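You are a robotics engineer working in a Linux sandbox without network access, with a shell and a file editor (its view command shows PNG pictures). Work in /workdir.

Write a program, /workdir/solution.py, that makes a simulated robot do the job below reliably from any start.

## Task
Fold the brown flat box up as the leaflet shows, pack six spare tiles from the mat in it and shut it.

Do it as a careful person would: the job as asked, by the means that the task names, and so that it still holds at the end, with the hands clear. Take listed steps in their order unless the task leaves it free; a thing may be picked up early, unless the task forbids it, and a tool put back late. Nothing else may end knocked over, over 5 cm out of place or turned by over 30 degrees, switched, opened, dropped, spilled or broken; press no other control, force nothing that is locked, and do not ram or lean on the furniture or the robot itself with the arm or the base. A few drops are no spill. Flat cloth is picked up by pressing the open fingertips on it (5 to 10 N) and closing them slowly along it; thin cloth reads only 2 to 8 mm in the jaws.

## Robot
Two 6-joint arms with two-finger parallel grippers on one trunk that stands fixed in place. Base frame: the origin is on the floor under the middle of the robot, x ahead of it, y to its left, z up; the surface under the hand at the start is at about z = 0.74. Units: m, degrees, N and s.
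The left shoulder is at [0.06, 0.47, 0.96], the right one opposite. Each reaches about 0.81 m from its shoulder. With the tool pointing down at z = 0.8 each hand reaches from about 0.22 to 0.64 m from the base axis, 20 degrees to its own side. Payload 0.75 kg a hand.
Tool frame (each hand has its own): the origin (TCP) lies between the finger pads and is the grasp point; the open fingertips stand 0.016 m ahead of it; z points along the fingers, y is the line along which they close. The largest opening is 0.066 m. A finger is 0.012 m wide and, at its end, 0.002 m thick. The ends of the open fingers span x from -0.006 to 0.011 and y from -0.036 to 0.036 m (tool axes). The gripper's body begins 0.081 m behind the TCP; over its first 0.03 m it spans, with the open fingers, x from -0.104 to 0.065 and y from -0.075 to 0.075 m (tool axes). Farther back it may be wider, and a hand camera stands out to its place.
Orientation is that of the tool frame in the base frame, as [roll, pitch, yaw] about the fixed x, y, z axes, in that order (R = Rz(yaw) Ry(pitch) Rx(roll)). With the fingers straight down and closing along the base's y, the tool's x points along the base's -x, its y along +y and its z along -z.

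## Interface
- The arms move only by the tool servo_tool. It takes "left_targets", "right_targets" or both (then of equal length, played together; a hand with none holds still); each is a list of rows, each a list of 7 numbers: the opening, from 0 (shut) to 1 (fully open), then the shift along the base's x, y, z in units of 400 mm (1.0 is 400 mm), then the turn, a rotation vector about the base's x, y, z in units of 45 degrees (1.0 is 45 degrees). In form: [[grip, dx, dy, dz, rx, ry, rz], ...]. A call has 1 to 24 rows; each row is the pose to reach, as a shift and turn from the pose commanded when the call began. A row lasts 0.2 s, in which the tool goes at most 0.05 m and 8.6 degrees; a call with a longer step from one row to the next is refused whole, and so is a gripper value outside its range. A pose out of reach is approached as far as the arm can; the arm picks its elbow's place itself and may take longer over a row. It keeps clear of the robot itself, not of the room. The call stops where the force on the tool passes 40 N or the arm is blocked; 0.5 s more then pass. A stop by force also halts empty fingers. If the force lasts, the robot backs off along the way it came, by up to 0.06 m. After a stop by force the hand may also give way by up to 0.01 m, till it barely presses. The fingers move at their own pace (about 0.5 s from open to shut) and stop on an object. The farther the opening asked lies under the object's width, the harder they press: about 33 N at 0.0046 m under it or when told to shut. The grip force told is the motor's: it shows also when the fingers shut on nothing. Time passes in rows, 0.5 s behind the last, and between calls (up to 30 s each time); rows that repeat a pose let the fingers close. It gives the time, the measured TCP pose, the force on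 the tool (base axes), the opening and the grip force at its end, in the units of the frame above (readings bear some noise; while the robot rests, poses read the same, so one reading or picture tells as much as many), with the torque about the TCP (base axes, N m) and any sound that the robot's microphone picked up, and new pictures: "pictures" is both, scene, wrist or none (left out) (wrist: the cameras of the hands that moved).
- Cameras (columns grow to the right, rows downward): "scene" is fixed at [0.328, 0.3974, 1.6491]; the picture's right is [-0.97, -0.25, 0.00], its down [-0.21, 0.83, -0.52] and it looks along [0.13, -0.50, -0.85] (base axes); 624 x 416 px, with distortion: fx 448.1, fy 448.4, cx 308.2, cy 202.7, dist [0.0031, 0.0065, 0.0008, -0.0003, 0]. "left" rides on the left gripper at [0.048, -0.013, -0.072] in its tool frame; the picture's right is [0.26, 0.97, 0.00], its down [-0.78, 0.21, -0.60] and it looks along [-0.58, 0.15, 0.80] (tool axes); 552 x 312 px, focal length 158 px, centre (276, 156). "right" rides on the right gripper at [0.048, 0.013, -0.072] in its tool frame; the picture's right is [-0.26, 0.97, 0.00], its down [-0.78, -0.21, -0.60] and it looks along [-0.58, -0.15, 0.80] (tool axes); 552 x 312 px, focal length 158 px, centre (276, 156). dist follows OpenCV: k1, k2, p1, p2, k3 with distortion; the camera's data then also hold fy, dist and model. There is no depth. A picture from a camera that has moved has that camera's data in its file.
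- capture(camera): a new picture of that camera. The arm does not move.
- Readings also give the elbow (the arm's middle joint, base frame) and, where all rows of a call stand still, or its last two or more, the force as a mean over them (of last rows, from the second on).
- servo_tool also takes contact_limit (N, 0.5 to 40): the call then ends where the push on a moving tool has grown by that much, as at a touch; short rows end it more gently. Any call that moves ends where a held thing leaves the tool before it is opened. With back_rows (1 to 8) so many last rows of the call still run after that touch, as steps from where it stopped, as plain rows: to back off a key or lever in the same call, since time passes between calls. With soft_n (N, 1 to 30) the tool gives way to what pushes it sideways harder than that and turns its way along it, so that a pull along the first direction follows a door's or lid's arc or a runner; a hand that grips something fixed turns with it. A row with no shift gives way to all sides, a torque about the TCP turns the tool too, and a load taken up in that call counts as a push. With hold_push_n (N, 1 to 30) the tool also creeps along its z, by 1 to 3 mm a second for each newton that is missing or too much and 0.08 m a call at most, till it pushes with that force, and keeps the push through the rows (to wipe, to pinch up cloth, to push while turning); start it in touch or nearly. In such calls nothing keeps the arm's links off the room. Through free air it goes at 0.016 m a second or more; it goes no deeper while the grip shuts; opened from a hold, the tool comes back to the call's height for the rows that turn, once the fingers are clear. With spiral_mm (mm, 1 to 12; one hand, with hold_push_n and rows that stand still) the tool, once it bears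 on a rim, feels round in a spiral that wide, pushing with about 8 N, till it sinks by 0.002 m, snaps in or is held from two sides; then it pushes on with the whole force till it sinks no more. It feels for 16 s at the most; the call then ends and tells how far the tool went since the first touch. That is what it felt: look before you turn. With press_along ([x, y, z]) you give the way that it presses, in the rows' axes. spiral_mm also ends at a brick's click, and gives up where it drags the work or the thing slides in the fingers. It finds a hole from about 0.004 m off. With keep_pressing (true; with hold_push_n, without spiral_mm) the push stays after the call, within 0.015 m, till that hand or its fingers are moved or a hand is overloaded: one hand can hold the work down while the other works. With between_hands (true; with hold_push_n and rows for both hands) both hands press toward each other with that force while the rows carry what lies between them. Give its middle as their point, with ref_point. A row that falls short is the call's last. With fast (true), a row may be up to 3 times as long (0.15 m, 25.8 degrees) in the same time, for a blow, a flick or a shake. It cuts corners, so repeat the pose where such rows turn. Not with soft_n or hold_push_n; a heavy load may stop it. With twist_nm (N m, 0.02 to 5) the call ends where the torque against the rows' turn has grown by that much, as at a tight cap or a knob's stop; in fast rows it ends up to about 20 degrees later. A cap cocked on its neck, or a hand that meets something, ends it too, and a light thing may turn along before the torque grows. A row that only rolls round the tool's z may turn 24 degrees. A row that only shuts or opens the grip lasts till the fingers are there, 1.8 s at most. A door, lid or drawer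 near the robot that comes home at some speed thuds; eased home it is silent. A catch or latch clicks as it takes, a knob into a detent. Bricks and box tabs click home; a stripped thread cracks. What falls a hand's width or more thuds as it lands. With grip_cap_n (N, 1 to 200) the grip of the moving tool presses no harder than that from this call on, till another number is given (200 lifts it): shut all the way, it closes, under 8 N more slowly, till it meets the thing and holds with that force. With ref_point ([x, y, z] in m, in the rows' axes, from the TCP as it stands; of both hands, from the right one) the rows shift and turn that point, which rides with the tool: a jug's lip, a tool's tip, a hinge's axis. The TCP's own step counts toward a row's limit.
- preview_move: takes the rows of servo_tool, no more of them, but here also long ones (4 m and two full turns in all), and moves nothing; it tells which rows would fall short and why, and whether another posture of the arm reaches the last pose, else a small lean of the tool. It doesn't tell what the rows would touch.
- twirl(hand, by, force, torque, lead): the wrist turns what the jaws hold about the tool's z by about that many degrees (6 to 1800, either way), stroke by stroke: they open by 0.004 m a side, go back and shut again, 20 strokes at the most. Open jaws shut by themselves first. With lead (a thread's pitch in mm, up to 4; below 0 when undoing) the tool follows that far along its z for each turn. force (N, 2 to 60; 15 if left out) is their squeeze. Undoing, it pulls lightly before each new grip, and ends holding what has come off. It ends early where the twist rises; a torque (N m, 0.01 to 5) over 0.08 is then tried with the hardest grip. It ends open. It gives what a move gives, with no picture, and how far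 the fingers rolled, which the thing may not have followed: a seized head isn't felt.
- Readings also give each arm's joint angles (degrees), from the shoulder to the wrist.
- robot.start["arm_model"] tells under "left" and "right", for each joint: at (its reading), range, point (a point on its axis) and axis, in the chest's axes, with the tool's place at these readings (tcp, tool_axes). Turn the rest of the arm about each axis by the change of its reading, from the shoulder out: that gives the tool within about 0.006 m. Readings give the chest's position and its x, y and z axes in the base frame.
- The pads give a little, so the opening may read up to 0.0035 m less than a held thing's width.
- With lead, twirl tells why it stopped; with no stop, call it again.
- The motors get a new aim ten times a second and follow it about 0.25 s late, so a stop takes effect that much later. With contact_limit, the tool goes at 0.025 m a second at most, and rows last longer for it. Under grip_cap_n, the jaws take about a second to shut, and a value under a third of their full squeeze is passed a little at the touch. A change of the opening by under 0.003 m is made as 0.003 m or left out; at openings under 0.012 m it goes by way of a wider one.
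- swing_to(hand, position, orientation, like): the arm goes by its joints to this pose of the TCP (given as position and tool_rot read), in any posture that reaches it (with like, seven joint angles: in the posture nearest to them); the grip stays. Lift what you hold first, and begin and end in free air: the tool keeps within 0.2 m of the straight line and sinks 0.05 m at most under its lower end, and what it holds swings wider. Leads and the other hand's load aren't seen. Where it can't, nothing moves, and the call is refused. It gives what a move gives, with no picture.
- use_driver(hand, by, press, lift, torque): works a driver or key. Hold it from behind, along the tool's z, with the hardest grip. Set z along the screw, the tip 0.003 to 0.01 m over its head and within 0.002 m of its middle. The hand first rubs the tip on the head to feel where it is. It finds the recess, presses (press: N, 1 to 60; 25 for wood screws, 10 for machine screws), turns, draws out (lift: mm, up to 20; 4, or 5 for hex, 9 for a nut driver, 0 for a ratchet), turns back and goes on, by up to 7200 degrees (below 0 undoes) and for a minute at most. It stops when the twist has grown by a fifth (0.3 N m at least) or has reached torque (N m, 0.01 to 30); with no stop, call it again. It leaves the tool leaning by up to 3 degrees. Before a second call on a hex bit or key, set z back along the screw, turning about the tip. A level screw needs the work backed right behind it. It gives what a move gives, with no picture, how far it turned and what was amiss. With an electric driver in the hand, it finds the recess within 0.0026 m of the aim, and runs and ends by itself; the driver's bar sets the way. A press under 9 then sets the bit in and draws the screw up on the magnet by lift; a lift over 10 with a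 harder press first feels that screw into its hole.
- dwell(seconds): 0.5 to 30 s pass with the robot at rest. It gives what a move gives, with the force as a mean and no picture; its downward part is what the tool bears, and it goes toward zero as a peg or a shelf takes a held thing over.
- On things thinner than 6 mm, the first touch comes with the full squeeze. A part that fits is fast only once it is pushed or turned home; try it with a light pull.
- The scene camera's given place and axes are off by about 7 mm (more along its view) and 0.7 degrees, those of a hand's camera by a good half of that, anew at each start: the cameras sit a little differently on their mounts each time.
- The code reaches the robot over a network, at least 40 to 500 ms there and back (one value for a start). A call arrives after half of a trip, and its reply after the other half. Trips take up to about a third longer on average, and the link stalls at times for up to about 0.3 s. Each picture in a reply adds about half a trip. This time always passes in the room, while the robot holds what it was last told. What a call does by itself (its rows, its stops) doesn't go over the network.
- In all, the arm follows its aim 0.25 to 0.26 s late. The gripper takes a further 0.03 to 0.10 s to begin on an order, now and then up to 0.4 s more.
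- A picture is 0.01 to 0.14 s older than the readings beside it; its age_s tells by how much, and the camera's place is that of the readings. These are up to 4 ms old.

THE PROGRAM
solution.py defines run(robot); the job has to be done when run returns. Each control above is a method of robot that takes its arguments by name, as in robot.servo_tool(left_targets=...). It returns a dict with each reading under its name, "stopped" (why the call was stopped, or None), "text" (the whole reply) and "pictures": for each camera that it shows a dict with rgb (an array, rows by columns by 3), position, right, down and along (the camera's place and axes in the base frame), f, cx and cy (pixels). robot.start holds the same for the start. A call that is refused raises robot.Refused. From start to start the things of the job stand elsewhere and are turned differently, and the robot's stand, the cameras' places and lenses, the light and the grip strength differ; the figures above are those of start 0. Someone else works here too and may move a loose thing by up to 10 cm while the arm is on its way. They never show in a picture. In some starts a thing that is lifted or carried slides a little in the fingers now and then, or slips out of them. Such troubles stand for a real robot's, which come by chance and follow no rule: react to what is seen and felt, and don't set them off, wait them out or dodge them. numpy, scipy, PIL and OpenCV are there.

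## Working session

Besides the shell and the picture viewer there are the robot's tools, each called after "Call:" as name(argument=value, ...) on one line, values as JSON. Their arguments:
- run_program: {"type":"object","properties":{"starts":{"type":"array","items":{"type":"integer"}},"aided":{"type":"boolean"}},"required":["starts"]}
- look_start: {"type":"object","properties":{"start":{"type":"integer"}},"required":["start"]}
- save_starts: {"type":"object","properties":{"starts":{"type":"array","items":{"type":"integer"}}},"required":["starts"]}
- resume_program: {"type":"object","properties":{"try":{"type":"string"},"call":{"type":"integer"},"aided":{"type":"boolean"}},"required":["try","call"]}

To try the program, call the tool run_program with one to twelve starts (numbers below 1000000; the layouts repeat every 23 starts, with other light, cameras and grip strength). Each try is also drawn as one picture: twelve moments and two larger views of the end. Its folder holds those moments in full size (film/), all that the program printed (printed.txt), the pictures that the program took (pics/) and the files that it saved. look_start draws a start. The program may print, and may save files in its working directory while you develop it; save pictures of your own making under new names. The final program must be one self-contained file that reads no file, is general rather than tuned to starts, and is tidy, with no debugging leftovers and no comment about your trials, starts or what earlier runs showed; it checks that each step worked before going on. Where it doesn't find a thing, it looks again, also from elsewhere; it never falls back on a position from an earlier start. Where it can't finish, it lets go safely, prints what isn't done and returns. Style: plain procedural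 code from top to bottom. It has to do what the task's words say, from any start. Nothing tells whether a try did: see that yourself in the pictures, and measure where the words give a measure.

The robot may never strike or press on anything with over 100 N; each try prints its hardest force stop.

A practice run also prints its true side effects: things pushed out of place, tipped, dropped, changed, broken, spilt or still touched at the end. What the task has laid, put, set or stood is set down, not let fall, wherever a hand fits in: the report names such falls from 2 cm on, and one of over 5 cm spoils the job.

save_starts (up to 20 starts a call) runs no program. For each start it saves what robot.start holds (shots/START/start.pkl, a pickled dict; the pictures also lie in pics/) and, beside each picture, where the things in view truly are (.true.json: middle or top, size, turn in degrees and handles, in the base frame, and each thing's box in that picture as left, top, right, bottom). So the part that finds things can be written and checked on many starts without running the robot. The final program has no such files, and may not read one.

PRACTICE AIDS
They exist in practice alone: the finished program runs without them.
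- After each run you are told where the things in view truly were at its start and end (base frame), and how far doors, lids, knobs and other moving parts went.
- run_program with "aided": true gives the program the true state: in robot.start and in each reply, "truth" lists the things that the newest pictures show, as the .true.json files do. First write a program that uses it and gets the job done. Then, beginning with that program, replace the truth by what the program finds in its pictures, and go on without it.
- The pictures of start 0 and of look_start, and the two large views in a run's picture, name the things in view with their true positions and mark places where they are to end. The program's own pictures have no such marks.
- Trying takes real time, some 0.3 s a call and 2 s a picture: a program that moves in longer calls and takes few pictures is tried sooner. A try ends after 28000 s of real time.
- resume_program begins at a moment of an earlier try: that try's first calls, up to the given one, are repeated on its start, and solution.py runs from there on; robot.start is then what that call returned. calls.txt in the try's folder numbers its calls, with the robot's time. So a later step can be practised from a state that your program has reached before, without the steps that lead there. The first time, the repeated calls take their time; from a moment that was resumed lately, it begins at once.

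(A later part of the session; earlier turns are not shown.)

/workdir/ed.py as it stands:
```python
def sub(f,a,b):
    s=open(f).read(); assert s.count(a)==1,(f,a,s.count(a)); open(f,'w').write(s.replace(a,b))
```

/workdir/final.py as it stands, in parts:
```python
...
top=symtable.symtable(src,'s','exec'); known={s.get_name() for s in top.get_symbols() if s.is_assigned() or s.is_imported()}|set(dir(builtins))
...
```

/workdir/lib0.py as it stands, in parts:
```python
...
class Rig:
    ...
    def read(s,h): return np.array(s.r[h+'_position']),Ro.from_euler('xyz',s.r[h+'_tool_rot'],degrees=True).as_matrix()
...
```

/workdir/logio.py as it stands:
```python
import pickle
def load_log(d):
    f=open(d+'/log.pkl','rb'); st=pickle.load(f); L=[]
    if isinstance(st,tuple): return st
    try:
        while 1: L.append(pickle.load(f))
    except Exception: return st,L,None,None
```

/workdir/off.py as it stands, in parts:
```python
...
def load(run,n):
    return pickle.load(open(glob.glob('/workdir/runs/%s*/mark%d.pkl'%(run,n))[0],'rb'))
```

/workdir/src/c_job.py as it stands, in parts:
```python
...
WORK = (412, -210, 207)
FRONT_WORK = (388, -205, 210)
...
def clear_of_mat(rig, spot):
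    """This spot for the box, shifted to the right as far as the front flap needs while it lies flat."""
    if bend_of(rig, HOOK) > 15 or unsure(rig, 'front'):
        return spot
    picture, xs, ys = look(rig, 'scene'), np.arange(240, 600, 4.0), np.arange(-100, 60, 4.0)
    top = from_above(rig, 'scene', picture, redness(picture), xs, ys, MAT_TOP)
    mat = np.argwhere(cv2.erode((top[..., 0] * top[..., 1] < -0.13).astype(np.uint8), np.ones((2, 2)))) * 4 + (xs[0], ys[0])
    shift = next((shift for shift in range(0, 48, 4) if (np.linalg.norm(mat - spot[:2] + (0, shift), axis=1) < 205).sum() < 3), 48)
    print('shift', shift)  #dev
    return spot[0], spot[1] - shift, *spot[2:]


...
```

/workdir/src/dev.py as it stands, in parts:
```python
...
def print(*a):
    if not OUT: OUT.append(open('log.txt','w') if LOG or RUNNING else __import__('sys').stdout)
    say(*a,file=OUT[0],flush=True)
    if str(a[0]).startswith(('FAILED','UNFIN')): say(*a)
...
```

View /tmp/a.png

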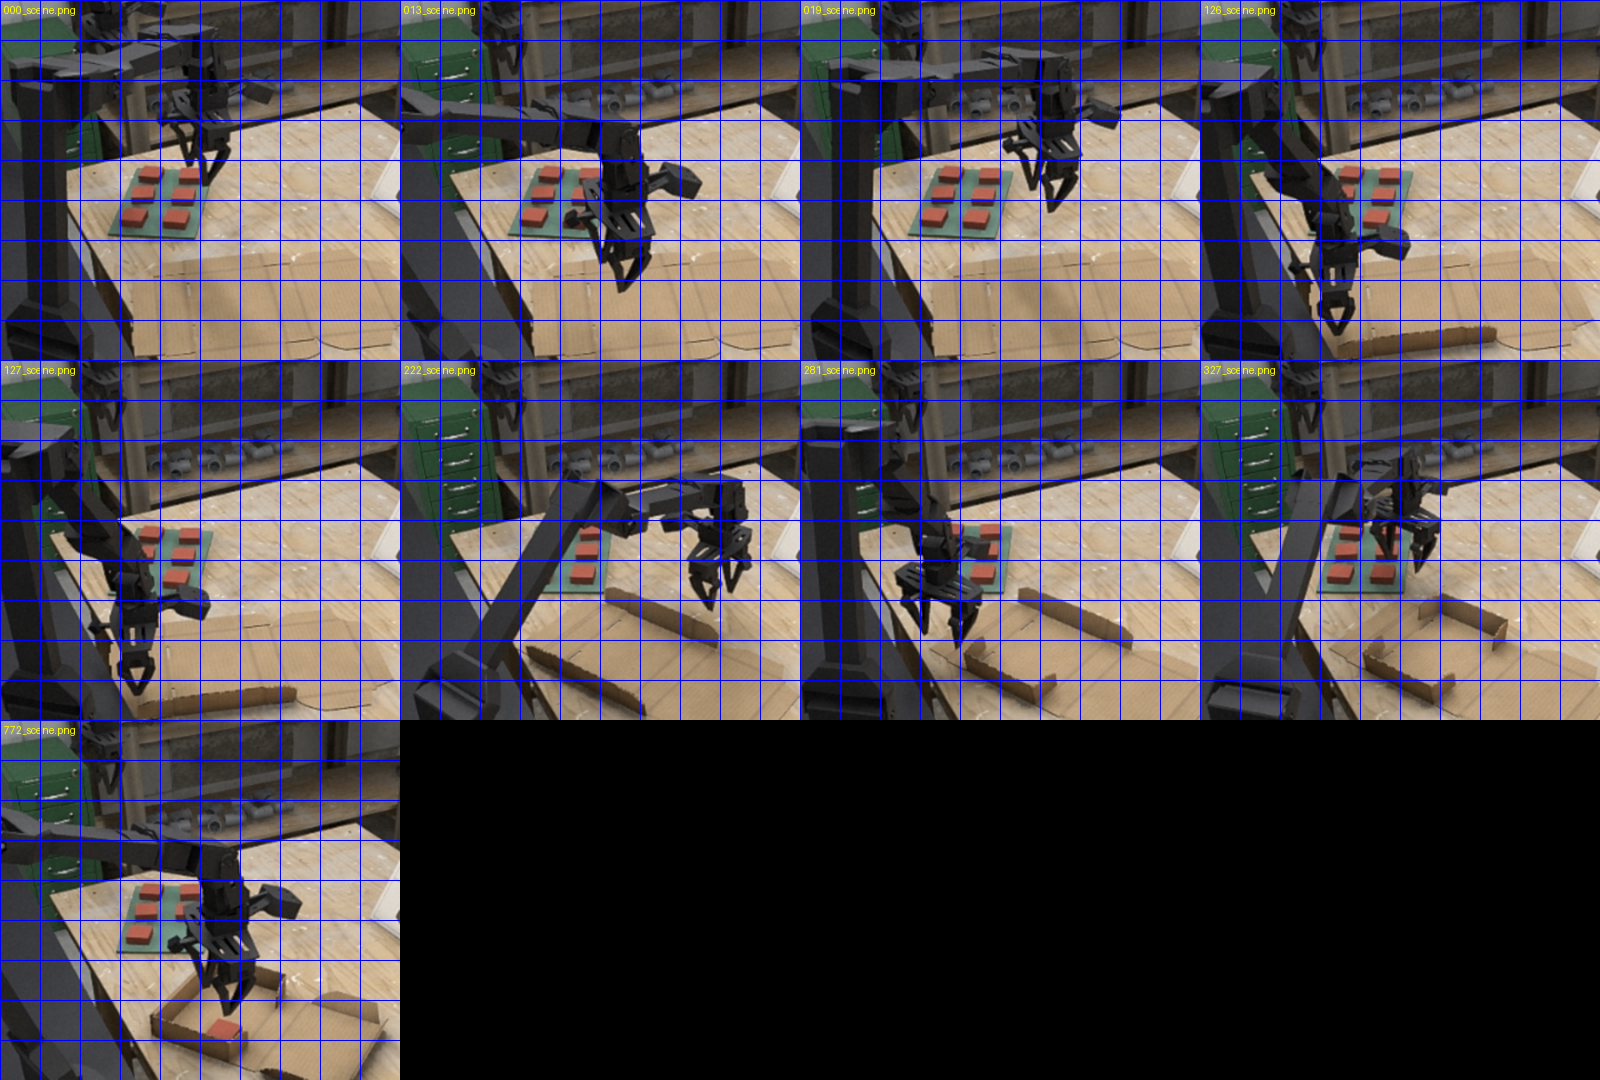

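```bash
cd /workdir; grep -h "^shift" runs/101_start416/log.txt | tr '\n' ' '; echo; for d in runs/101_*; do echo $d $(grep -h "^shift" $d/log.txt | cut -d' ' -f2 | tr '\n' ' '); done; head -3 runs/102_start225/calls.txt; ls runs/102_start225; for s in 223 224 225 226 227 228 229 230 231 232 233 234; do echo $s $(ls runs/102_start$s/pics/*scene.png | xargs -n1 basename | cut -d_ -f1 | sort -n | tr '\n' ' '); done; cat span.py; cat checks.py; cat src/e_lid.py
```

```text
shift 0 shift 32 shift 4 shift 28 shift 32 shift 24 
runs/101_start113 0 0 0 0 0
runs/101_start407 0 0 0 0 0 0
runs/101_start409 0 0 0 0 0 0
runs/101_start410 0 0 0 0 0
runs/101_start411 0 0 0 0 0
runs/101_start412 0 0 0 0 0
runs/101_start413 0 0 0 0 0
runs/101_start414 0 0 0 0 0
runs/101_start415 12 8 4 8 12
runs/101_start416 0 32 4 28 32 24
runs/101_start417 32 12 32 0 36
runs/101_start418 0 0 0 0 0 0
1 2.1 s servo_tool
2 2.8 s servo_tool
3 3.6 s servo_tool
calls.txt
film
film.png
pics
printed.txt
solution.py
223 000 014 021 104 105 209 268 315 729 993
224 000 017 025 160 161 259 269 275 333 379
225 000 013 020 120 121 245 299 344
226 000 017 024 121 218 274 321 973
227 000 017 024 162 248 302 344
228 000 013 021 118 210 265 324
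229 000 015 022 190 286 344 392 961
230 000 012 020 131 229 286 332
231 000 015 020 130 245 299 349
232 000 013 019 126 127 222 281 327 772
233 000 015 023 138 259 317 375 874
234 000 015 021 150 151 249 296 359
import glob,os,sys
from PIL import Image, ImageDraw
ims=[]
n=lambda f:int(os.path.basename(f).split('_')[0])
d=sys.argv[1]; a,b=map(int,sys.argv[2:4])
for f in sorted(glob.glob(d+'/pics/*.png'),key=n):
    if a<=n(f)<=b:
        im=Image.open(f).convert('RGB').resize((460,260),Image.LANCZOS); ImageDraw.Draw(im).text((4,248),os.path.basename(f),fill=(255,255,0)); ims.append(im)
ims=ims[:28]
W=Image.new('RGB',(460*4,260*((len(ims)+3)//4)))
for i,im in enumerate(ims): W.paste(im,(460*(i%4),260*(i//4)))
W.save('/tmp/a.png')
import sys,glob,json,os
import numpy as np
from PIL import Image, ImageDraw
rows=[]
for s in sys.argv[2:]:
    d=f'runs/{sys.argv[1]}_start{s}'
    fs=sorted(glob.glob(d+'/pics/*_right.json'),key=lambda f:int(os.path.basename(f).split('_')[0]))
    sel=[]
    for f in fs:
        j=json.load(open(f))
        p=j.get('position'); a=j.get('along')
        if 0.98<p[2]<1.02 and a[2]<-0.72 and a[0]>0.45 and -0.27<p[1]<-0.15: sel.append(f)
    n=lambda f:int(os.path.basename(f).split('_')[0])
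    keep=[f for i,f in enumerate(sel) if i==len(sel)-1 or n(sel[i+1])-n(f)>1]
    row=[]
    for f in keep:
        im=Image.open(f.replace('.json','.png')).convert('RGB').crop((180,0,380,180))
        ImageDraw.Draw(im).text((4,168),s+' '+str(n(f)),fill=(255,255,0))
        row.append(im)
    rows.append(row)
W=Image.new('RGB',(200*max(map(len,rows)),180*len(rows)))
for r,row in enumerate(rows):
    for i,im in enumerate(row): W.paste(im,(200*i,180*r))
W.save('/tmp/checks.png')


# ---------------------------------------------------------------- the lid
def at_back(xz, axis, flip=1):
    """The right hand behind the box, its fingertips at x, z from the back wall's hinge; in the box's frame."""
    return frame([0, 74, THICK / 2], turn([0, 0, 90])) @ across(*xz, axis, flip)


def at_tuck(back):
    return at_back(polar(21, 65 + back, polar(181.3, back)), 65 + 0.85 * back)


def lid_frame(rise):
    """Origin on the lid's hinge, y toward the back, z out of the lid, which stands so many degrees open."""
    return frame([0, 74, 43.3 + THICK / 2], turn([-rise, 0, 0]))


def paddle(x, yz, axis, flip):
    """The open right hand behind the box, its left fingertip at x and at y, z from the back wall's hinge."""
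    return tool_pose([x, 74 + yz[0], THICK / 2 + yz[1]], [0, *polar(-1, axis)], [flip, 0, 0], TIP - [0, flip * FULL_GAP / 2, 0])


def astride(rise, x, flip, tilt=22):
    """The open right hand with one fingertip on the lid and the other, at x, beside the right wing."""
    closing, back = turn([0, tilt, 0]) @ [1, 0, 0], turn([0, tilt, 0]) @ [0, *polar(1, 62 + rise)]
    return lid_frame(rise) @ tool_pose([x, -100, 3.4 + FULL_GAP * closing[2]], -back, flip * closing, TIP + [0, flip * FULL_GAP / 2, 0])


def at_wing(rise, angle):
    """The left hand's shut fingertips on the left wing as it stands at this angle."""
    out, deep = polar(22, angle - 6)
    back = np.array([-0.47, -0.7, 0.53])
    return tool_pose(apply(lid_frame(rise), [-96.9 - out, -98, -deep]), -back, np.cross(back, [0, 0, 1]))


def at_flap(y, z, gap):
    """The left hand in front of the box, its upper fingertip at y, z."""
    return frame(axes=turn([0, 0, -90])) @ across(-y, z, 61, -1, gap), gap


def on_lid(rise, inset, lift=0):
    """The left hand with its upper fingertip on the lid, this far from the flap, and the lower one before the flap."""
    return at_flap(*apply(lid_frame(rise), [0, inset - 138, THICK / 2 + lift])[1:], 31)


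AJAR = 54
LIFTED = 18
SIDE_GRIP = tool_pose([-101.5, -25, 26], turn([40, 0, 0]) @ [0, 0, -1], [1, 0, 0])


def hold_side(rig):
    """The left hand pinches the left side and holds the box down."""
    travel(rig, 'left', moved(box_pose(rig) @ SIDE_GRIP, [0, 0, 55]), 50)
    inspect(rig, 'left')
    place(rig, 'left', box_pose(rig) @ SIDE_GRIP)
    glide(rig, {'left': [(box_pose(rig) @ SIDE_GRIP, gap) for gap in (35, 20, 0)]}, rest=2, grip_cap_n=30)
    go(rig, 'left', true_pose(rig, 'left'), push={'left': ([0, 0, -9], TIP)}, rest=1)
    note(rig, 'left', 'held')  #dev
    if not pinching(rig, 'left'):
        raise Unfinished('the left hand missed the side')


def lid_lift(rig):
    """By about how many degrees the open lid's far edge is off the table."""
    return angle_of(rig, 'back') + 0.7 * angle_of(rig, 'lid')


def raise_back(rig):
    """The right hand lifts the lid by its flap till the back wall has its crease."""
    B = lambda: box_pose(rig)
    travel(rig, 'right', moved(B() @ at_tuck(0), [0, 0, 60]), FULL_GAP)
    inspect(rig, 'right')
    place(rig, 'right', B() @ at_tuck(0) @ frame([0, 0, -25]), 30)
    place(rig, 'right', B() @ at_tuck(0))
    glide(rig, {'right': [(B() @ at_tuck(0), gap) for gap in (20, 10, 0)]}, rest=2, grip_cap_n=12)
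    note(rig, 'right', 'pinch')  #dev
    glide(rig, {'right': [(B() @ at_tuck(back), 0) for back in range(10, 80, 11)]}, pace=(10, 4))
    look2(rig, ['left', 'right']); note(rig, 'right', 'lifted')  #dev
    glide(rig, {'right': [(B() @ at_tuck(back), gap) for back, gap in ((63, 0), (50, 0), (37, 0), (37, 20), (37, 40))]}, pace=(10, 4), rest=2)
    go(rig, 'right', B() @ at_tuck(37) @ frame([0, 0, -40]))
    inspect(rig, 'right', 3, 1, [{'back': (back, 5)} for back in (0, 20, 37)], lid=4, tuck=6)
    note(rig, 'right', 'rest')  #dev
    if lid_lift(rig) < LIFTED:
        raise Unfinished('the back wall would not rise')


def lean_lid(rig, flip):
    """The right hand gets under the lid and pushes it over till the wings hang just above the sides."""
    B, back = box_pose(rig), angle_of(rig, 'back')
    spots = [(polar(r, a), axis) for r, a, axis in ((250, back, 75), (218, back - 10, 55), (172, back - 6, 55), (165, 55, 55), (158, 70, 55), (155, 88, 55))]
    spots += [(polar(105, 177 - rise, (0, 43.3)), 62) for rise in (76, 65)]
    travel(rig, 'right', B @ paddle(70, *spots[0], flip), FULL_GAP)
    poses = [paddle(70, *spot, flip) for spot in spots[1:]] + [astride(AJAR, 134, flip)]
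    glide(rig, {'right': [(B @ T, FULL_GAP) for T in poses]}, pace=(9, 4))
    # A lid that has been folded before gives way before the back wall is upright.
    back, lid = (75, 54) if angle_of(rig, 'lid') > 25 else (89, 89 - AJAR)
    assume(rig, dict(back=(back, 2), lid=(lid, 3)))
    inspect(rig, 'right', 2, 1, tuck=4, wingR=5)
    look2(rig, ['left', 'right']); note(rig, 'right', 'leaned')  #dev


def tuck_wings(rig, flip):
    """Both hands press the wings in and lead them down between the sides. Each goes by where its own camera saw the box."""
    seen, extra = {'right': box_pose(rig)}, {hand: np.zeros(3) for hand in HANDS}
    go(rig, 'left', true_pose(rig, 'left'), 30, rest=3)
    go(rig, 'left', aimed_pose(rig, 'left') @ frame([0, 0, -60]))
    with suppress(Unfinished):
        inspect(rig, 'left', 5, 2)
    travel(rig, 'left', box_pose(rig) @ at_wing(AJAR + 2, 20), 0)
    inspect(rig, 'left', 2, 1, wingL=4)
    look2(rig, ['left', 'right']); note(rig, 'right', 'left off')  #dev
    seen['left'] = box_pose(rig)
    goals = lambda rise, angle, x: {'left': (seen['left'] @ at_wing(rise + 2, angle), 0), 'right': (seen['right'] @ astride(rise, x, flip), FULL_GAP)}
    for key in ((AJAR, 55, 116), (AJAR, 75, 104), (AJAR, 92, 94), (47, 92, 94), (40, 92, 94)):
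        insist(rig, goals(*key), extra, 3, 4)
        look2(rig, ['left', 'right']); note(rig, 'left', 'wings %d %d' % key[:2])  #dev
    low = goals(33, 92, 94)
    glide(rig, {hand: [(moved(T, extra[hand]), gap)] for hand, (T, gap) in low.items()}, pace=(4, 4))
    look2(rig, ['left', 'right']); note(rig, 'left', 'e33 %.1f' % (fingertip(rig, 'right')[2] - apply(low['right'][0], TIP)[2]))  #dev
    if fingertip(rig, 'right')[2] > apply(low['right'][0], TIP)[2] + 6.5:
        raise Unfinished('a wing of the lid rests on its side')
    glide(rig, {'left': [(seen['left'] @ moved(at_wing(35, 30), [-15, -10, 0]), 0)], 'right': [(seen['right'] @ astride(27, 104, flip, 18), FULL_GAP)]}, pace=(6, 4))
    go(rig, 'right', seen['right'] @ astride(19, 106, flip, 18), pace=(4, 4))
    assume(rig, dict(back=(90, 0.5), lid=(69, 3), wingL=(87, 0.01), wingR=(87, 0.01)))
    look2(rig, ['left', 'right']); note(rig, 'left', 'e19')  #dev


def tuck_flap(rig, flip):
    """The left hand takes over the lid, the right backs the box up; the left pushes the flap in and presses the lid home."""
    pose = lambda key: (box_pose(rig) @ key[0], key[1])
    travel(rig, 'left', *pose(on_lid(20, -25, 40)))
    inspect(rig, 'left', 5, 2, tuck=4)
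    B = box_pose(rig)
    place(rig, 'left', *pose(on_lid(20, 6, 16)))
    glide(rig, {'left': [pose(on_lid(20, inset)) for inset in (8, 14)]}, pace=(4, 4))
    look2(rig, ['left', 'right']); note(rig, 'left', 'left on')  #dev
    behind = lambda y, z: B @ paddle(-33, (y, z), 62, flip)
    aside = B @ astride(19, 112, flip, 18)
    glide(rig, {'right': [(T, FULL_GAP) for T in (aside, moved(aside, [0, 0, 25]), behind(40, 90), behind(28, 30))]})
    place(rig, 'right', behind(14, 30))
    go(rig, 'right', behind(4, 30), pace=(4, 4))
    look2(rig, ['left', 'right']); note(rig, 'right', 'backstop')  #dev
    extra = {'left': np.zeros(3)}
    for rise, inset in ((20, 23), (15, 25), (10.5, 25)):
        insist(rig, {'left': pose(on_lid(rise, inset))}, extra, 2)
        look2(rig, ['left', 'right']); note(rig, 'left', 'e%d' % rise)  #dev
    glide(rig, {'left': [pose(at_flap(*key)) for key in ((-51, 69, 31), (-51, 62, 46))]}, pace=(4, 4))
    look2(rig, ['left', 'right']); note(rig, 'left', 'shifted')  #dev
    with suppress(Unfinished):
        go(rig, 'left', *pose(at_flap(-51, 46, 46)), pace=(4, 4), push={'left': ([0, 0, -6], TIP)}, rest=2)
    look2(rig, ['left', 'right']); note(rig, 'left', 'pressed')  #dev
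    go(rig, 'left', *pose(at_flap(-53, 62, 46)), pace=(3, 4))
    go(rig, 'left', *pose(at_flap(-75, 120, 46)))
    look2(rig, ['left', 'right']); note(rig, 'left', 'released')  #dev
    glide(rig, {'right': [(behind(30, 32), FULL_GAP), (behind(50, 100), FULL_GAP)]})
    look2(rig, ['left', 'right']); note(rig, 'left', 'clear')  #dev


def press_lid(rig):
    """Presses on the lid just behind its flap."""
    pose = lambda z, flip: box_pose(rig) @ tool_pose([0, -50, z], [0, 0, -1], [flip, 0, 0])
    flip = easiest(rig, 'right', CAMERA_SIDE, lambda f: [pose(50, f)])
    travel(rig, 'right', pose(100, flip), FULL_GAP)
    go(rig, 'right', pose(46, flip), pace=(4, 4), push={'right': ([0, 0, -7], TIP)}, rest=3)
    go(rig, 'right', pose(100, flip), pace=(6, 4))


# The shapes in which the back wall and the lid may come to rest.
LID_RESTS = ([dict(back=(back, 4), lid=(lid, 4), tuck=(70, 6), wingL=(60, 6), wingR=(60, 6)) for back, lid in ((0, 0), (20, 0), (38, 0), (47, 20), (47, 42), (65, 50))]
             + [dict(back=(90, 1), lid=(lid, 4), tuck=(70, 5), wingL=(88, 0.01), wingR=(88, 0.01)) for lid in (62, 76)]
             + [dict(back=(90, 0.5), lid=(89, 3), tuck=(88, 0.01), wingL=(88, 0.01), wingR=(88, 0.01))])


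def see_lid(rig):
    """Looks at the box from the front. Returns the lid's angle if the back wall stands upright, else 0."""
    x, y = box_pose(rig)[:2, 3]
    travel(rig, 'right', frame([max(x - 135, 225), y, 885], DOWN), FULL_GAP)
    inspect(rig, 'right', 6, 3, LID_RESTS, 0.56, ('back', 'lid', 'tuck', 'wingL', 'wingR'))
    print([(round(float(m),1),round(s[SLOT['back']]),round(s[SLOT['lid']]),f and round(f[1],2)) for m,s,f in DEBUG]); note(rig, 'right', 'lid seen %.0f %.0f' % (angle_of(rig, 'back'), angle_of(rig, 'lid')))  #dev
    return angle_of(rig, 'lid') if angle_of(rig, 'back') > 84 else 0


def lower_lid(rig):
    """Brings the open lid down so far that its wings are between the sides."""
    move_box(rig, (358, -166, 222))
    hold_side(rig)
    rig.shapes = LID_RESTS
    if lid_lift(rig) < LIFTED:
        raise_back(rig)
    lean_lid(rig, -1)
    tuck_wings(rig, -1)


def shut_lid(rig):
    """Goes on from wherever the lid rests, till a look shows that it stays shut."""
    for _ in range(5):
        park(rig, 'left')
        lid = see_lid(rig) if rig.shapes == LID_RESTS else 0
        if lid > 77:
            press_lid(rig)
            if see_lid(rig) > 83:
                return
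            continue
        if lid > 55:
            travel(rig, 'right', box_pose(rig) @ astride(45, 106, -1, 18), FULL_GAP)
            glide(rig, {'right': [(box_pose(rig) @ astride(rise, 106, -1, 18), FULL_GAP) for rise in (32, 19)]}, pace=(5, 4))
            believe(rig, 'lid', 69, 3)
        else:
            lower_lid(rig)
            SABOTAGE2(rig)  #dev
        tuck_flap(rig, -1)
    raise Unfinished('the lid would not stay shut')
```

```bash
cd /workdir; python3 span.py runs/102_start225 1082 1300; grep -n "def set_up" -A26 src/b_rig.py
```

```text
155:def set_up(robot):
156-    """The rig: models of both arms, and the filter with all that is known about the box and the robot."""
157-    start = robot.start
158-    size = SLOT['scene', 'mount'][-1] + 1
159-    rig = SimpleNamespace(robot=robot, arms={}, state=np.zeros(size), cov=np.zeros((size, size)), mounts={}, carrying=False, clicks=0, packed=[], shapes=[{}], leeway=0)
160-    chest = given_frame(start['chest position'], start['chest axes'])
161-    for hand in HANDS:
162-        model = start['arm_model'][hand]
163-        axes = np.array(model['axis'])[JOINTS] @ chest[:3, :3].T
164-        rig.arms[hand] = SimpleNamespace(
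165-            at=np.array(model['at'])[JOINTS], limits=np.array(model['range'])[JOINTS],
166-            points=apply(chest, np.array(model['point'])[JOINTS] / MM),
167-            axes=axes / np.linalg.norm(axes, axis=1)[:, None],
168-            tool=chest @ given_frame(model['tcp'], model['tool_axes']),
169-            command=read_pose(start, hand), grip=min(FULL_GAP, start[hand + '_finger_gap'] / MM), view=None,
170-            lag=np.zeros(6), trail=np.array(TRAIL[hand], float), trail_cov=np.diag(TRAIL_SPREAD ** 2))
171-        believe(rig, (hand, 'joints'), 0, [0.6, 0.6, 0.6, 2, 2, 2.5])
172-        believe(rig, (hand, 'play'), 0, PLAY)
173-        believe(rig, (hand, 'mount'), 0, [3.5, 3.5, 3.5, 0.3, 0.3, 0.3])
174-        rig.mounts[hand] = np.linalg.inv(read_pose(start, hand)) @ camera_frame(start['pictures'][hand])
175-    rig.mounts['scene'] = camera_frame(start['pictures']['scene'])
176-    believe(rig, ('scene', 'mount'), 0, [7, 7, 12, 0.6, 0.6, 0.6])
177-    believe(rig, 'folds', 0, 0.01)
178-    believe(rig, 'box', [*WORK[:2], TABLE, 0, 0, 0], 0.01)
179-    take_reply(rig, start)
180-    for arm in rig.arms.values():
181-        arm.aim = arm.q
```

View /tmp/a.png

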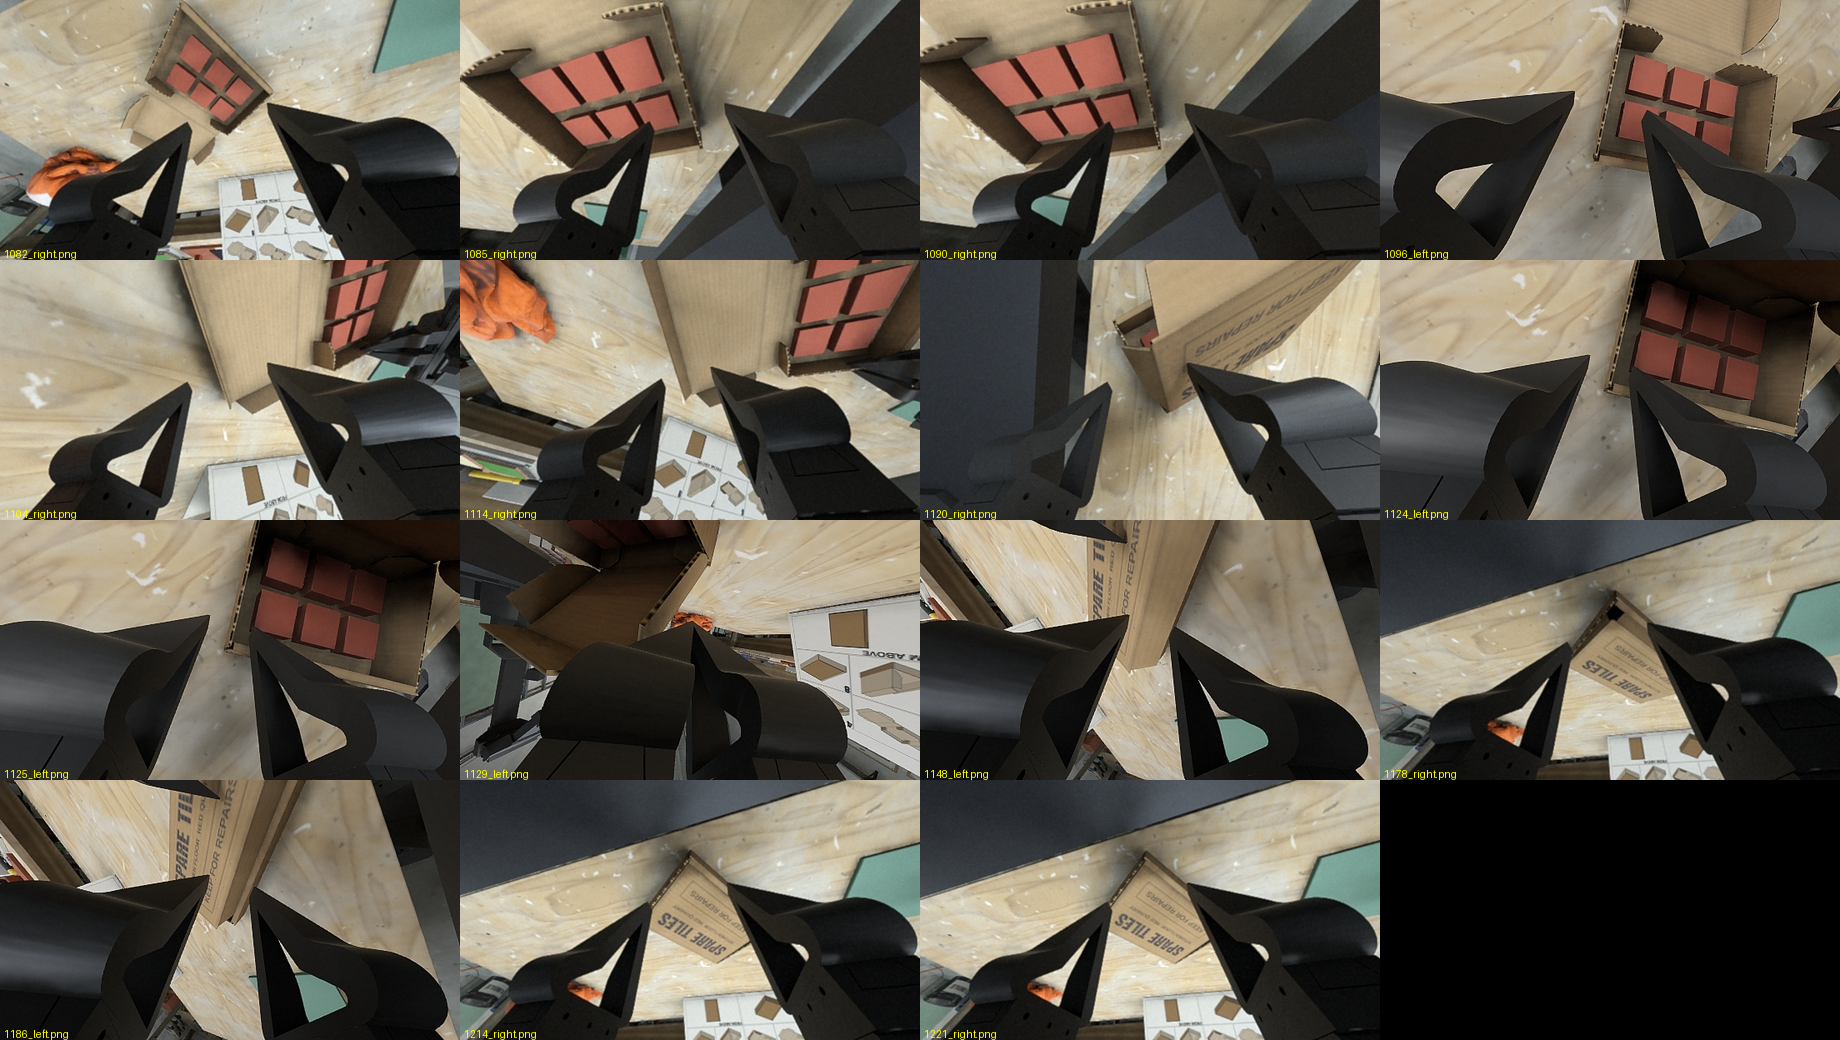

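```bash
cd /workdir; python3 - <<'E'
from ed import sub
sub('src/c_job.py','''as far as the front flap needs while it lies flat."""''','''as far as the front flap needs while it lies flat.
    An arm may hide part of the mat, so all that was ever seen of it counts."""''')
sub('src/c_job.py',"""    mat = np.argwhere(cv2.erode((top[..., 0] * top[..., 1] < -0.13).astype(np.uint8), np.ones((2, 2)))) * 4 + (xs[0], ys[0])
""","""    rig.mat |= cv2.erode((top[..., 0] * top[..., 1] < -0.13).astype(np.uint8), np.ones((2, 2)))
    mat = np.argwhere(rig.mat) * 4 + (xs[0], ys[0])
""")
sub('src/b_rig.py',"shapes=[{}], leeway=0)","shapes=[{}], leeway=0, mat=0)")
E
python3 final.py final_v4.py; diff final_v3.py final_v4.py; cat > /tmp/matchk.py <<'E'
import sys,glob,json,os,pickle
sys.path.insert(0,'/workdir')
import numpy as np
from PIL import Image
import final_v4 as S
from logio import load_log
from types import SimpleNamespace
for d in sorted(glob.glob('runs/101_start*')):
    st,L=load_log(d)[:2]
    import re
    n=re.findall(r'MARK (\d+) STEP 1 ',open(d+'/log.txt').read())[0]
    import solution
    rig=pickle.load(open(d+'/mark%s.pkl'%n,'rb')); rig.mat=0
    out=[]
    for f in sorted(glob.glob(d+'/pics/*_scene.png'),key=lambda f:int(os.path.basename(f).split('_')[0]))[2:]:
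        pic=dict(st['pictures']['scene']); pic['rgb']=np.array(Image.open(f).convert('RGB'))
        S.look=lambda rig,cam:pic
        out.append([S.WORK[1]-S.clear_of_mat(rig,S.WORK)[1],S.FRONT_WORK[1]-S.clear_of_mat(rig,S.FRONT_WORK)[1]])
    print(d,out[:8])
E
python3 /tmp/matchk.py
```

```text
2080 lines
449c449
<                           carrying=False, clicks=0, packed=[], shapes=[{}], leeway=0)
---
>                           carrying=False, clicks=0, packed=[], shapes=[{}], leeway=0, mat=0)
1072c1072,1073
<     """This spot for the box, shifted to the right as far as the front flap needs while it lies flat."""
---
>     """This spot for the box, shifted to the right as far as the front flap needs while it lies flat.
>     An arm may hide part of the mat, so all that was ever seen of it counts."""
1077,1078c1078,1079
<     mat = (np.argwhere(cv2.erode((top[..., 0] * top[..., 1] < -0.13).astype(np.uint8), np.ones((2, 2)))) * 4
<            + (xs[0], ys[0]))
---
>     rig.mat |= cv2.erode((top[..., 0] * top[..., 1] < -0.13).astype(np.uint8), np.ones((2, 2)))
>     mat = np.argwhere(rig.mat) * 4 + (xs[0], ys[0])
runs/101_start113 [[0, 0], [0, 0], [0, 0], [0, 0], [0, 0]]
runs/101_start407 [[0, 0], [0, 0], [0, 0], [0, 0], [0, 0], [0, 0]]
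runs/101_start409 [[0, 0], [0, 0], [0, 0], [0, 0], [0, 0], [0, 0]]
runs/101_start410 [[0, 0], [0, 0], [0, 0], [0, 0], [0, 0]]
runs/101_start411 [[0, 0], [0, 0], [0, 0], [0, 0], [0, 0]]
runs/101_start412 [[0, 0], [0, 0], [0, 0], [0, 0], [0, 0]]
runs/101_start413 [[0, 0], [0, 0], [0, 0], [0, 0], [0, 0]]
runs/101_start414 [[0, 0], [0, 0], [0, 0], [0, 0], [0, 0]]
runs/101_start415 [[12, 16], [12, 16], [12, 16], [12, 16], [12, 16], [12, 16], [12, 16]]
runs/101_start416 [[20, 24], [28, 32], [32, 36], [32, 36], [32, 36], [32, 36], [32, 36]]
runs/101_start417 [[32, 40], [32, 40], [32, 40], [32, 40], [32, 40]]
runs/101_start418 [[0, 0], [0, 0], [0, 0], [0, 0], [0, 0], [0, 0], [0, 0], [0, 0]]
```

```bash
cd /workdir; cp final_v4.py solution.py; python3 -c "import solution"; cp -r src src_bak_103
```

```text
(no output)
```

Call:
run_program(starts=[235,236,237,238,239,240,241,242,255,256,278,279])

```text
start 235: the program ran to its end; ended at 1834 s after 1041 calls; force stops 0; side effects: none; picture: runs/103_start235/film.png
truly, at the start (base frame, m): brown flat box middle [0.325, -0.078, 0.741], turned -57.0 degrees; spare tile middle [0.482, 0.242, 0.757], turned 96.0 degrees; brown flat box inside top [0.327, -0.077, 0.743], turned -57.0 degrees; spare tile middle [0.398, 0.239, 0.757], turned 94.0 degrees; spare tile middle [0.31, 0.32, 0.757], turned 87.0 degrees; spare tile middle [0.394, 0.323, 0.757], turned 99.0 degrees; spare tile middle [0.313, 0.236, 0.757], turned 89.0 degrees; spare tile middle [0.479, 0.326, 0.757], turned 86.0 degrees; mat middle [0.396, 0.281, 0.744], turned 92.0 degrees; brown flat box left side middle [0.259, 0.026, 0.741], turned to 0.0 degrees (shut 90.0, open 0.0); brown flat box left back ear middle [0.339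, 0.077, 0.741], turned to 0.0 degrees (shut 90.0, open 0.0); brown flat box back wall middle [0.406, -0.026, 0.741], turned to -0.0 degrees (shut 90.0, open 0.0); brown flat box left front ear middle [0.177, -0.027, 0.741], turned to -0.0 degrees (shut 90.0, open 0.0); brown flat box front wall middle [0.245, -0.129, 0.741], turned to -0.0 degrees (shut 90.0, open 0.0); brown flat box wall top middle [0.224, -0.143, 0.741], turned to -0.0 degrees (shut 90.0, open 0.0); brown flat box inner wall middle [0.203, -0.156, 0.741], turned to 0.0 degrees (shut 90.0, open 0.0)
truly, at the end (base frame, m): brown flat box inside top [0.347, -0.162, 0.743], turned -143.0 degrees; brown flat box right lid wing middle [0.269, -0.222, 0.765], turned to 87.4 degrees (shut 90.0, open 0.0); brown flat box right side middle [0.264, -0.222, 0.763], turned to 89.4 degrees (shut 90.0, open 0.0); mat middle [0.396, 0.281, 0.744], turned 92.0 degrees; brown flat box back wall middle [0.39, -0.22, 0.763], turned to 90.3 degrees (shut 90.0, open 0.0); brown flat box lid middle [0.349, -0.165, 0.781], turned to 92.5 degrees (shut 90.0, open 0.0); brown flat box wall top middle [0.303, -0.104, 0.784], turned to 92.2 degrees (shut 90.0, open 0.0); brown flat box lid flap middle [0.307, -0.11, 0.761], turned to 87.7 degrees (shut 90.0, open 0.0); orange work t-shirt middle [0.511, -0.616, 0.781], its own corners (two of the hem, then the upper outer ends) [[0.52, -0.712, 0.743], [0.494, -0.608, 0.742], [0.643, -0.696, 0.752], [0.453, -0.687, 0.741]], the middle of its top edge [0.544, -0.508, 0.745], 12% lying open; brown flat box inner wall middle [0.305, -0.107, 0.763], turned to 86.8 degrees (shut 90.0, open 0.0); brown flat box front wall middle [0.301, -0.102, 0.763], turned to 89.3 degrees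 (shut 90.0, open 0.0); brown flat box left side middle [0.427, -0.1, 0.763], turned to 89.5 degrees (shut 90.0, open 0.0)
truly, parts that move: brown flat box left side turns from 90 (shut) to 0 (open) degrees: 0 at the start, 0 to 140 on the way, 89.5 at the end; brown flat box left back ear turns from 90 (shut) to 0 (open) degrees: 0 at the start, -8 to 155.5 on the way, 89.7 at the end; brown flat box back wall turns from 90 (shut) to 0 (open) degrees: -0 at the start, -0.5 to 90.6 on the way, 90.3 at the end; brown flat box left front ear turns from 90 (shut) to 0 (open) degrees: -0 at the start, -7.7 to 156.1 on the way, 89.5 at the end; brown flat box front wall turns from 90 (shut) to 0 (open) degrees: -0 at the start, -1.8 to 89.9 on the way, 89.3 at the end; brown flat box wall top turns from 90 (shut) to 0 (open) degrees: -0 at the start, -0.1 to 112.4 on the way, 92.2 at the end; brown flat box inner wall turns from 90 (shut) to 0 (open) degrees: 0 at the start, -4.9 to 108.1 on the way, 86.8 at the end; brown flat box left lid wing turns from 90 (shut) to 0 (open) degrees: 0 at the start, 0 to 108.5 on the way, 87.4 at the end

start 236: the program ran to its end; ended at 1937 s after 1103 calls; force stops 0; side effects: none; picture: runs/103_start236/film.png
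truly, at the start (base frame, m): brown flat box middle [0.364, -0.171, 0.741], turned 168.0 degrees; spare tile middle [0.436, 0.248, 0.757], turned 176.0 degrees; brown flat box inside top [0.363, -0.172, 0.743], turned 168.0 degrees; spare tile middle [0.424, 0.164, 0.757], turned 174.0 degrees; spare tile middle [0.341, 0.176, 0.757], turned 179.0 degrees; spare tile middle [0.328, 0.092, 0.757], turned 167.0 degrees; spare tile middle [0.353, 0.26, 0.757], turned 166.0 degrees; spare tile middle [0.411, 0.08, 0.757], turned 169.0 degrees; brown flat box front wall middle [0.383, -0.077, 0.741], turned to -0.0 degrees (shut 90.0, open 0.0); brown flat box wall top middle [0.388, -0.053, 0.741], turned to -0.0 degrees (shut 90.0, open 0.0); brown flat box inner wall middle [0.393, -0.029, 0.741], turned to 0.0 degrees (shut 90.0, open 0.0); brown flat box right front ear middle [0.263, -0.05, 0.741], turned to -0.0 degrees (shut 90.0, open 0.0); brown flat box right side middle [0.243, -0.146, 0.741], turned to 0.0 degrees (shut 90.0, open 0.0); brown flat box left front ear middle [0.504, -0.1, 0.741], turned to -0.0 degrees (shut 90.0, open 0.0); mat middle [0.382, 0.17, 0.744], turned 172.0 degrees; brown flat box left side middle [0.484, -0.195, 0.741], turned to 0.0 degrees (shut 90.0, open 0.0)
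truly, at the end (base frame, m): brown flat box inside top [0.348, -0.166, 0.743], turned -143.0 degrees; brown flat box right lid wing middle [0.27, -0.225, 0.765], turned to 87.5 degrees (shut 90.0, open 0.0); brown flat box right side middle [0.265, -0.225, 0.763], turned to 89.4 degrees (shut 90.0, open 0.0); mat middle [0.382, 0.17, 0.744], turned 172.0 degrees; brown flat box back wall middle [0.391, -0.224, 0.763], turned to 90.0 degrees (shut 90.0, open 0.0); brown flat box lid middle [0.35, -0.168, 0.781], turned to 92.7 degrees (shut 90.0, open 0.0); brown flat box wall top middle [0.304, -0.107, 0.784], turned to 91.2 degrees (shut 90.0, open 0.0); brown flat box lid flap middle [0.309, -0.113, 0.761], turned to 87.4 degrees (shut 90.0, open 0.0); brown flat box inner wall middle [0.307, -0.11, 0.763], turned to 87.9 degrees (shut 90.0, open 0.0); brown flat box front wall middle [0.303, -0.105, 0.763], turned to 89.3 degrees (shut 90.0, open 0.0); brown flat box left side middle [0.429, -0.104, 0.763], turned to 89.5 degrees (shut 90.0, open 0.0)
truly, parts that move: brown flat box front wall turns from 90 (shut) to 0 (open) degrees: -0 at the start, -2.1 to 89.9 on the way, 89.3 at the end; brown flat box wall top turns from 90 (shut) to 0 (open) degrees: -0 at the start, -0.1 to 107.5 on the way, 91.2 at the end; brown flat box inner wall turns from 90 (shut) to 0 (open) degrees: 0 at the start, -4 to 108.5 on the way, 87.9 at the end; brown flat box right front ear turns from 90 (shut) to 0 (open) degrees: -0 at the start, -15.7 to 159.9 on the way, 89.5 at the end; brown flat box right side turns from 90 (shut) to 0 (open) degrees: 0 at the start, 0 to 141.7 on the way, 89.4 at the end; brown flat box left front ear turns from 90 (shut) to 0 (open) degrees: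 -0 at the start, -7.3 to 163.3 on the way, 89.5 at the end; brown flat box left side turns from 90 (shut) to 0 (open) degrees: 0 at the start, 0 to 138.1 on the way, 89.5 at the end; brown flat box back wall turns from 90 (shut) to 0 (open) degrees: -0 at the start, -0.6 to 90.6 on the way, 90 at the end

start 237: the program ran to its end; ended at 1856 s after 1131 calls; force stops 0; side effects: none; picture: runs/103_start237/film.png
truly, at the start (base frame, m): brown flat box middle [0.306, -0.036, 0.741], turned -108.0 degrees; spare tile middle [0.461, 0.399, 0.757], turned 107.0 degrees; brown flat box inside top [0.307, -0.037, 0.743], turned -108.0 degrees; spare tile middle [0.383, 0.366, 0.757], turned 120.0 degrees; spare tile middle [0.416, 0.288, 0.757], turned 115.0 degrees; spare tile middle [0.494, 0.321, 0.757], turned 117.0 degrees; spare tile middle [0.304, 0.332, 0.757], turned 108.0 degrees; spare tile middle [0.337, 0.255, 0.757], turned 110.0 degrees; brown flat box left side middle [0.343, 0.081, 0.741], turned to 0.0 degrees (shut 90.0, open 0.0); brown flat box left front ear middle [0.25, 0.111, 0.741], turned to -0.0 degrees (shut 90.0, open 0.0); brown flat box front wall middle [0.214, -0.007, 0.741], turned to -0.0 degrees (shut 90.0, open 0.0); brown flat box wall top middle [0.191, 0.0, 0.741], turned to -0.0 degrees (shut 90.0, open 0.0); brown flat box inner wall middle [0.167, 0.008, 0.741], turned to -0.0 degrees (shut 90.0, open 0.0); brown flat box left back ear middle [0.434, 0.052, 0.741], turned to 0.0 degrees (shut 90.0, open 0.0); brown flat box back wall middle [0.397, -0.065, 0.741], turned to -0.0 degrees (shut 90.0, open 0.0); brown flat box right side middle [0.268, -0.154, 0.741], turned to 0.0 degrees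 (shut 90.0, open 0.0)
truly, at the end (base frame, m): brown flat box inside top [0.347, -0.167, 0.743], turned -141.0 degrees; brown flat box right lid wing middle [0.272, -0.229, 0.765], turned to 87.5 degrees (shut 90.0, open 0.0); brown flat box right side middle [0.267, -0.229, 0.763], turned to 89.9 degrees (shut 90.0, open 0.0); mat middle [0.399, 0.327, 0.744], turned 113.0 degrees; brown flat box back wall middle [0.393, -0.223, 0.763], turned to 89.9 degrees (shut 90.0, open 0.0); brown flat box lid middle [0.349, -0.169, 0.781], turned to 92.8 degrees (shut 90.0, open 0.0); brown flat box wall top middle [0.302, -0.11, 0.784], turned to 93.6 degrees (shut 90.0, open 0.0); orange work t-shirt middle [0.511, -0.616, 0.781], its own corners (two of the hem, then the upper outer ends) [[0.52, -0.712, 0.743], [0.494, -0.608, 0.742], [0.644, -0.695, 0.752], [0.453, -0.687, 0.741]], the middle of its top edge [0.544, -0.507, 0.744], 12% lying open; brown flat box lid flap middle [0.307, -0.116, 0.761], turned to 87.3 degrees (shut 90.0, open 0.0); brown flat box inner wall middle [0.304, -0.113, 0.763], turned to 85.4 degrees (shut 90.0, open 0.0); brown flat box front wall middle [0.3, -0.107, 0.763], turned to 89.3 degrees (shut 90.0, open 0.0); brown flat box left side middle [0.426, -0.102, 0.763], turned to 89.6 degrees (shut 90.0, open 0.0)
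truly, parts that move: brown flat box left side turns from 90 (shut) to 0 (open) degrees: 0 at the start, 0 to 139 on the way, 89.6 at the end; brown flat box left front ear turns from 90 (shut) to 0 (open) degrees: -0 at the start, -9.5 to 156 on the way, 89.5 at the end; brown flat box front wall turns from 90 (shut) to 0 (open) degrees: -0 at the start, -3.8 to 89.8 on the way, 89.3 at the end; brown flat box wall top turns from 90 (shut) to 0 (open) degrees: -0 at the start, -0.2 to 110.6 on the way, 93.6 at the end; brown flat box inner wall turns from 90 (shut) to 0 (open) degrees: -0 at the start, -3.6 to 107.6 on the way, 85.4 at the end; brown flat box left back ear turns from 90 (shut) to 0 (open) degrees: 0 at the start, -9.5 to 157 on the way, 89.5 at the end; brown flat box back wall turns from 90 (shut) to 0 (open) degrees: -0 at the start, -0.6 to 90.6 on the way, 89.9 at the end; brown flat box right side turns from 90 (shut) to 0 (open) degrees: 0 at the start, 0 to 140 on the way, 89.9 at the end

start 238: the program ran to its end; ended at 1732 s after 1017 calls; force stops 0; side effects: none; picture: runs/103_start238/film.png
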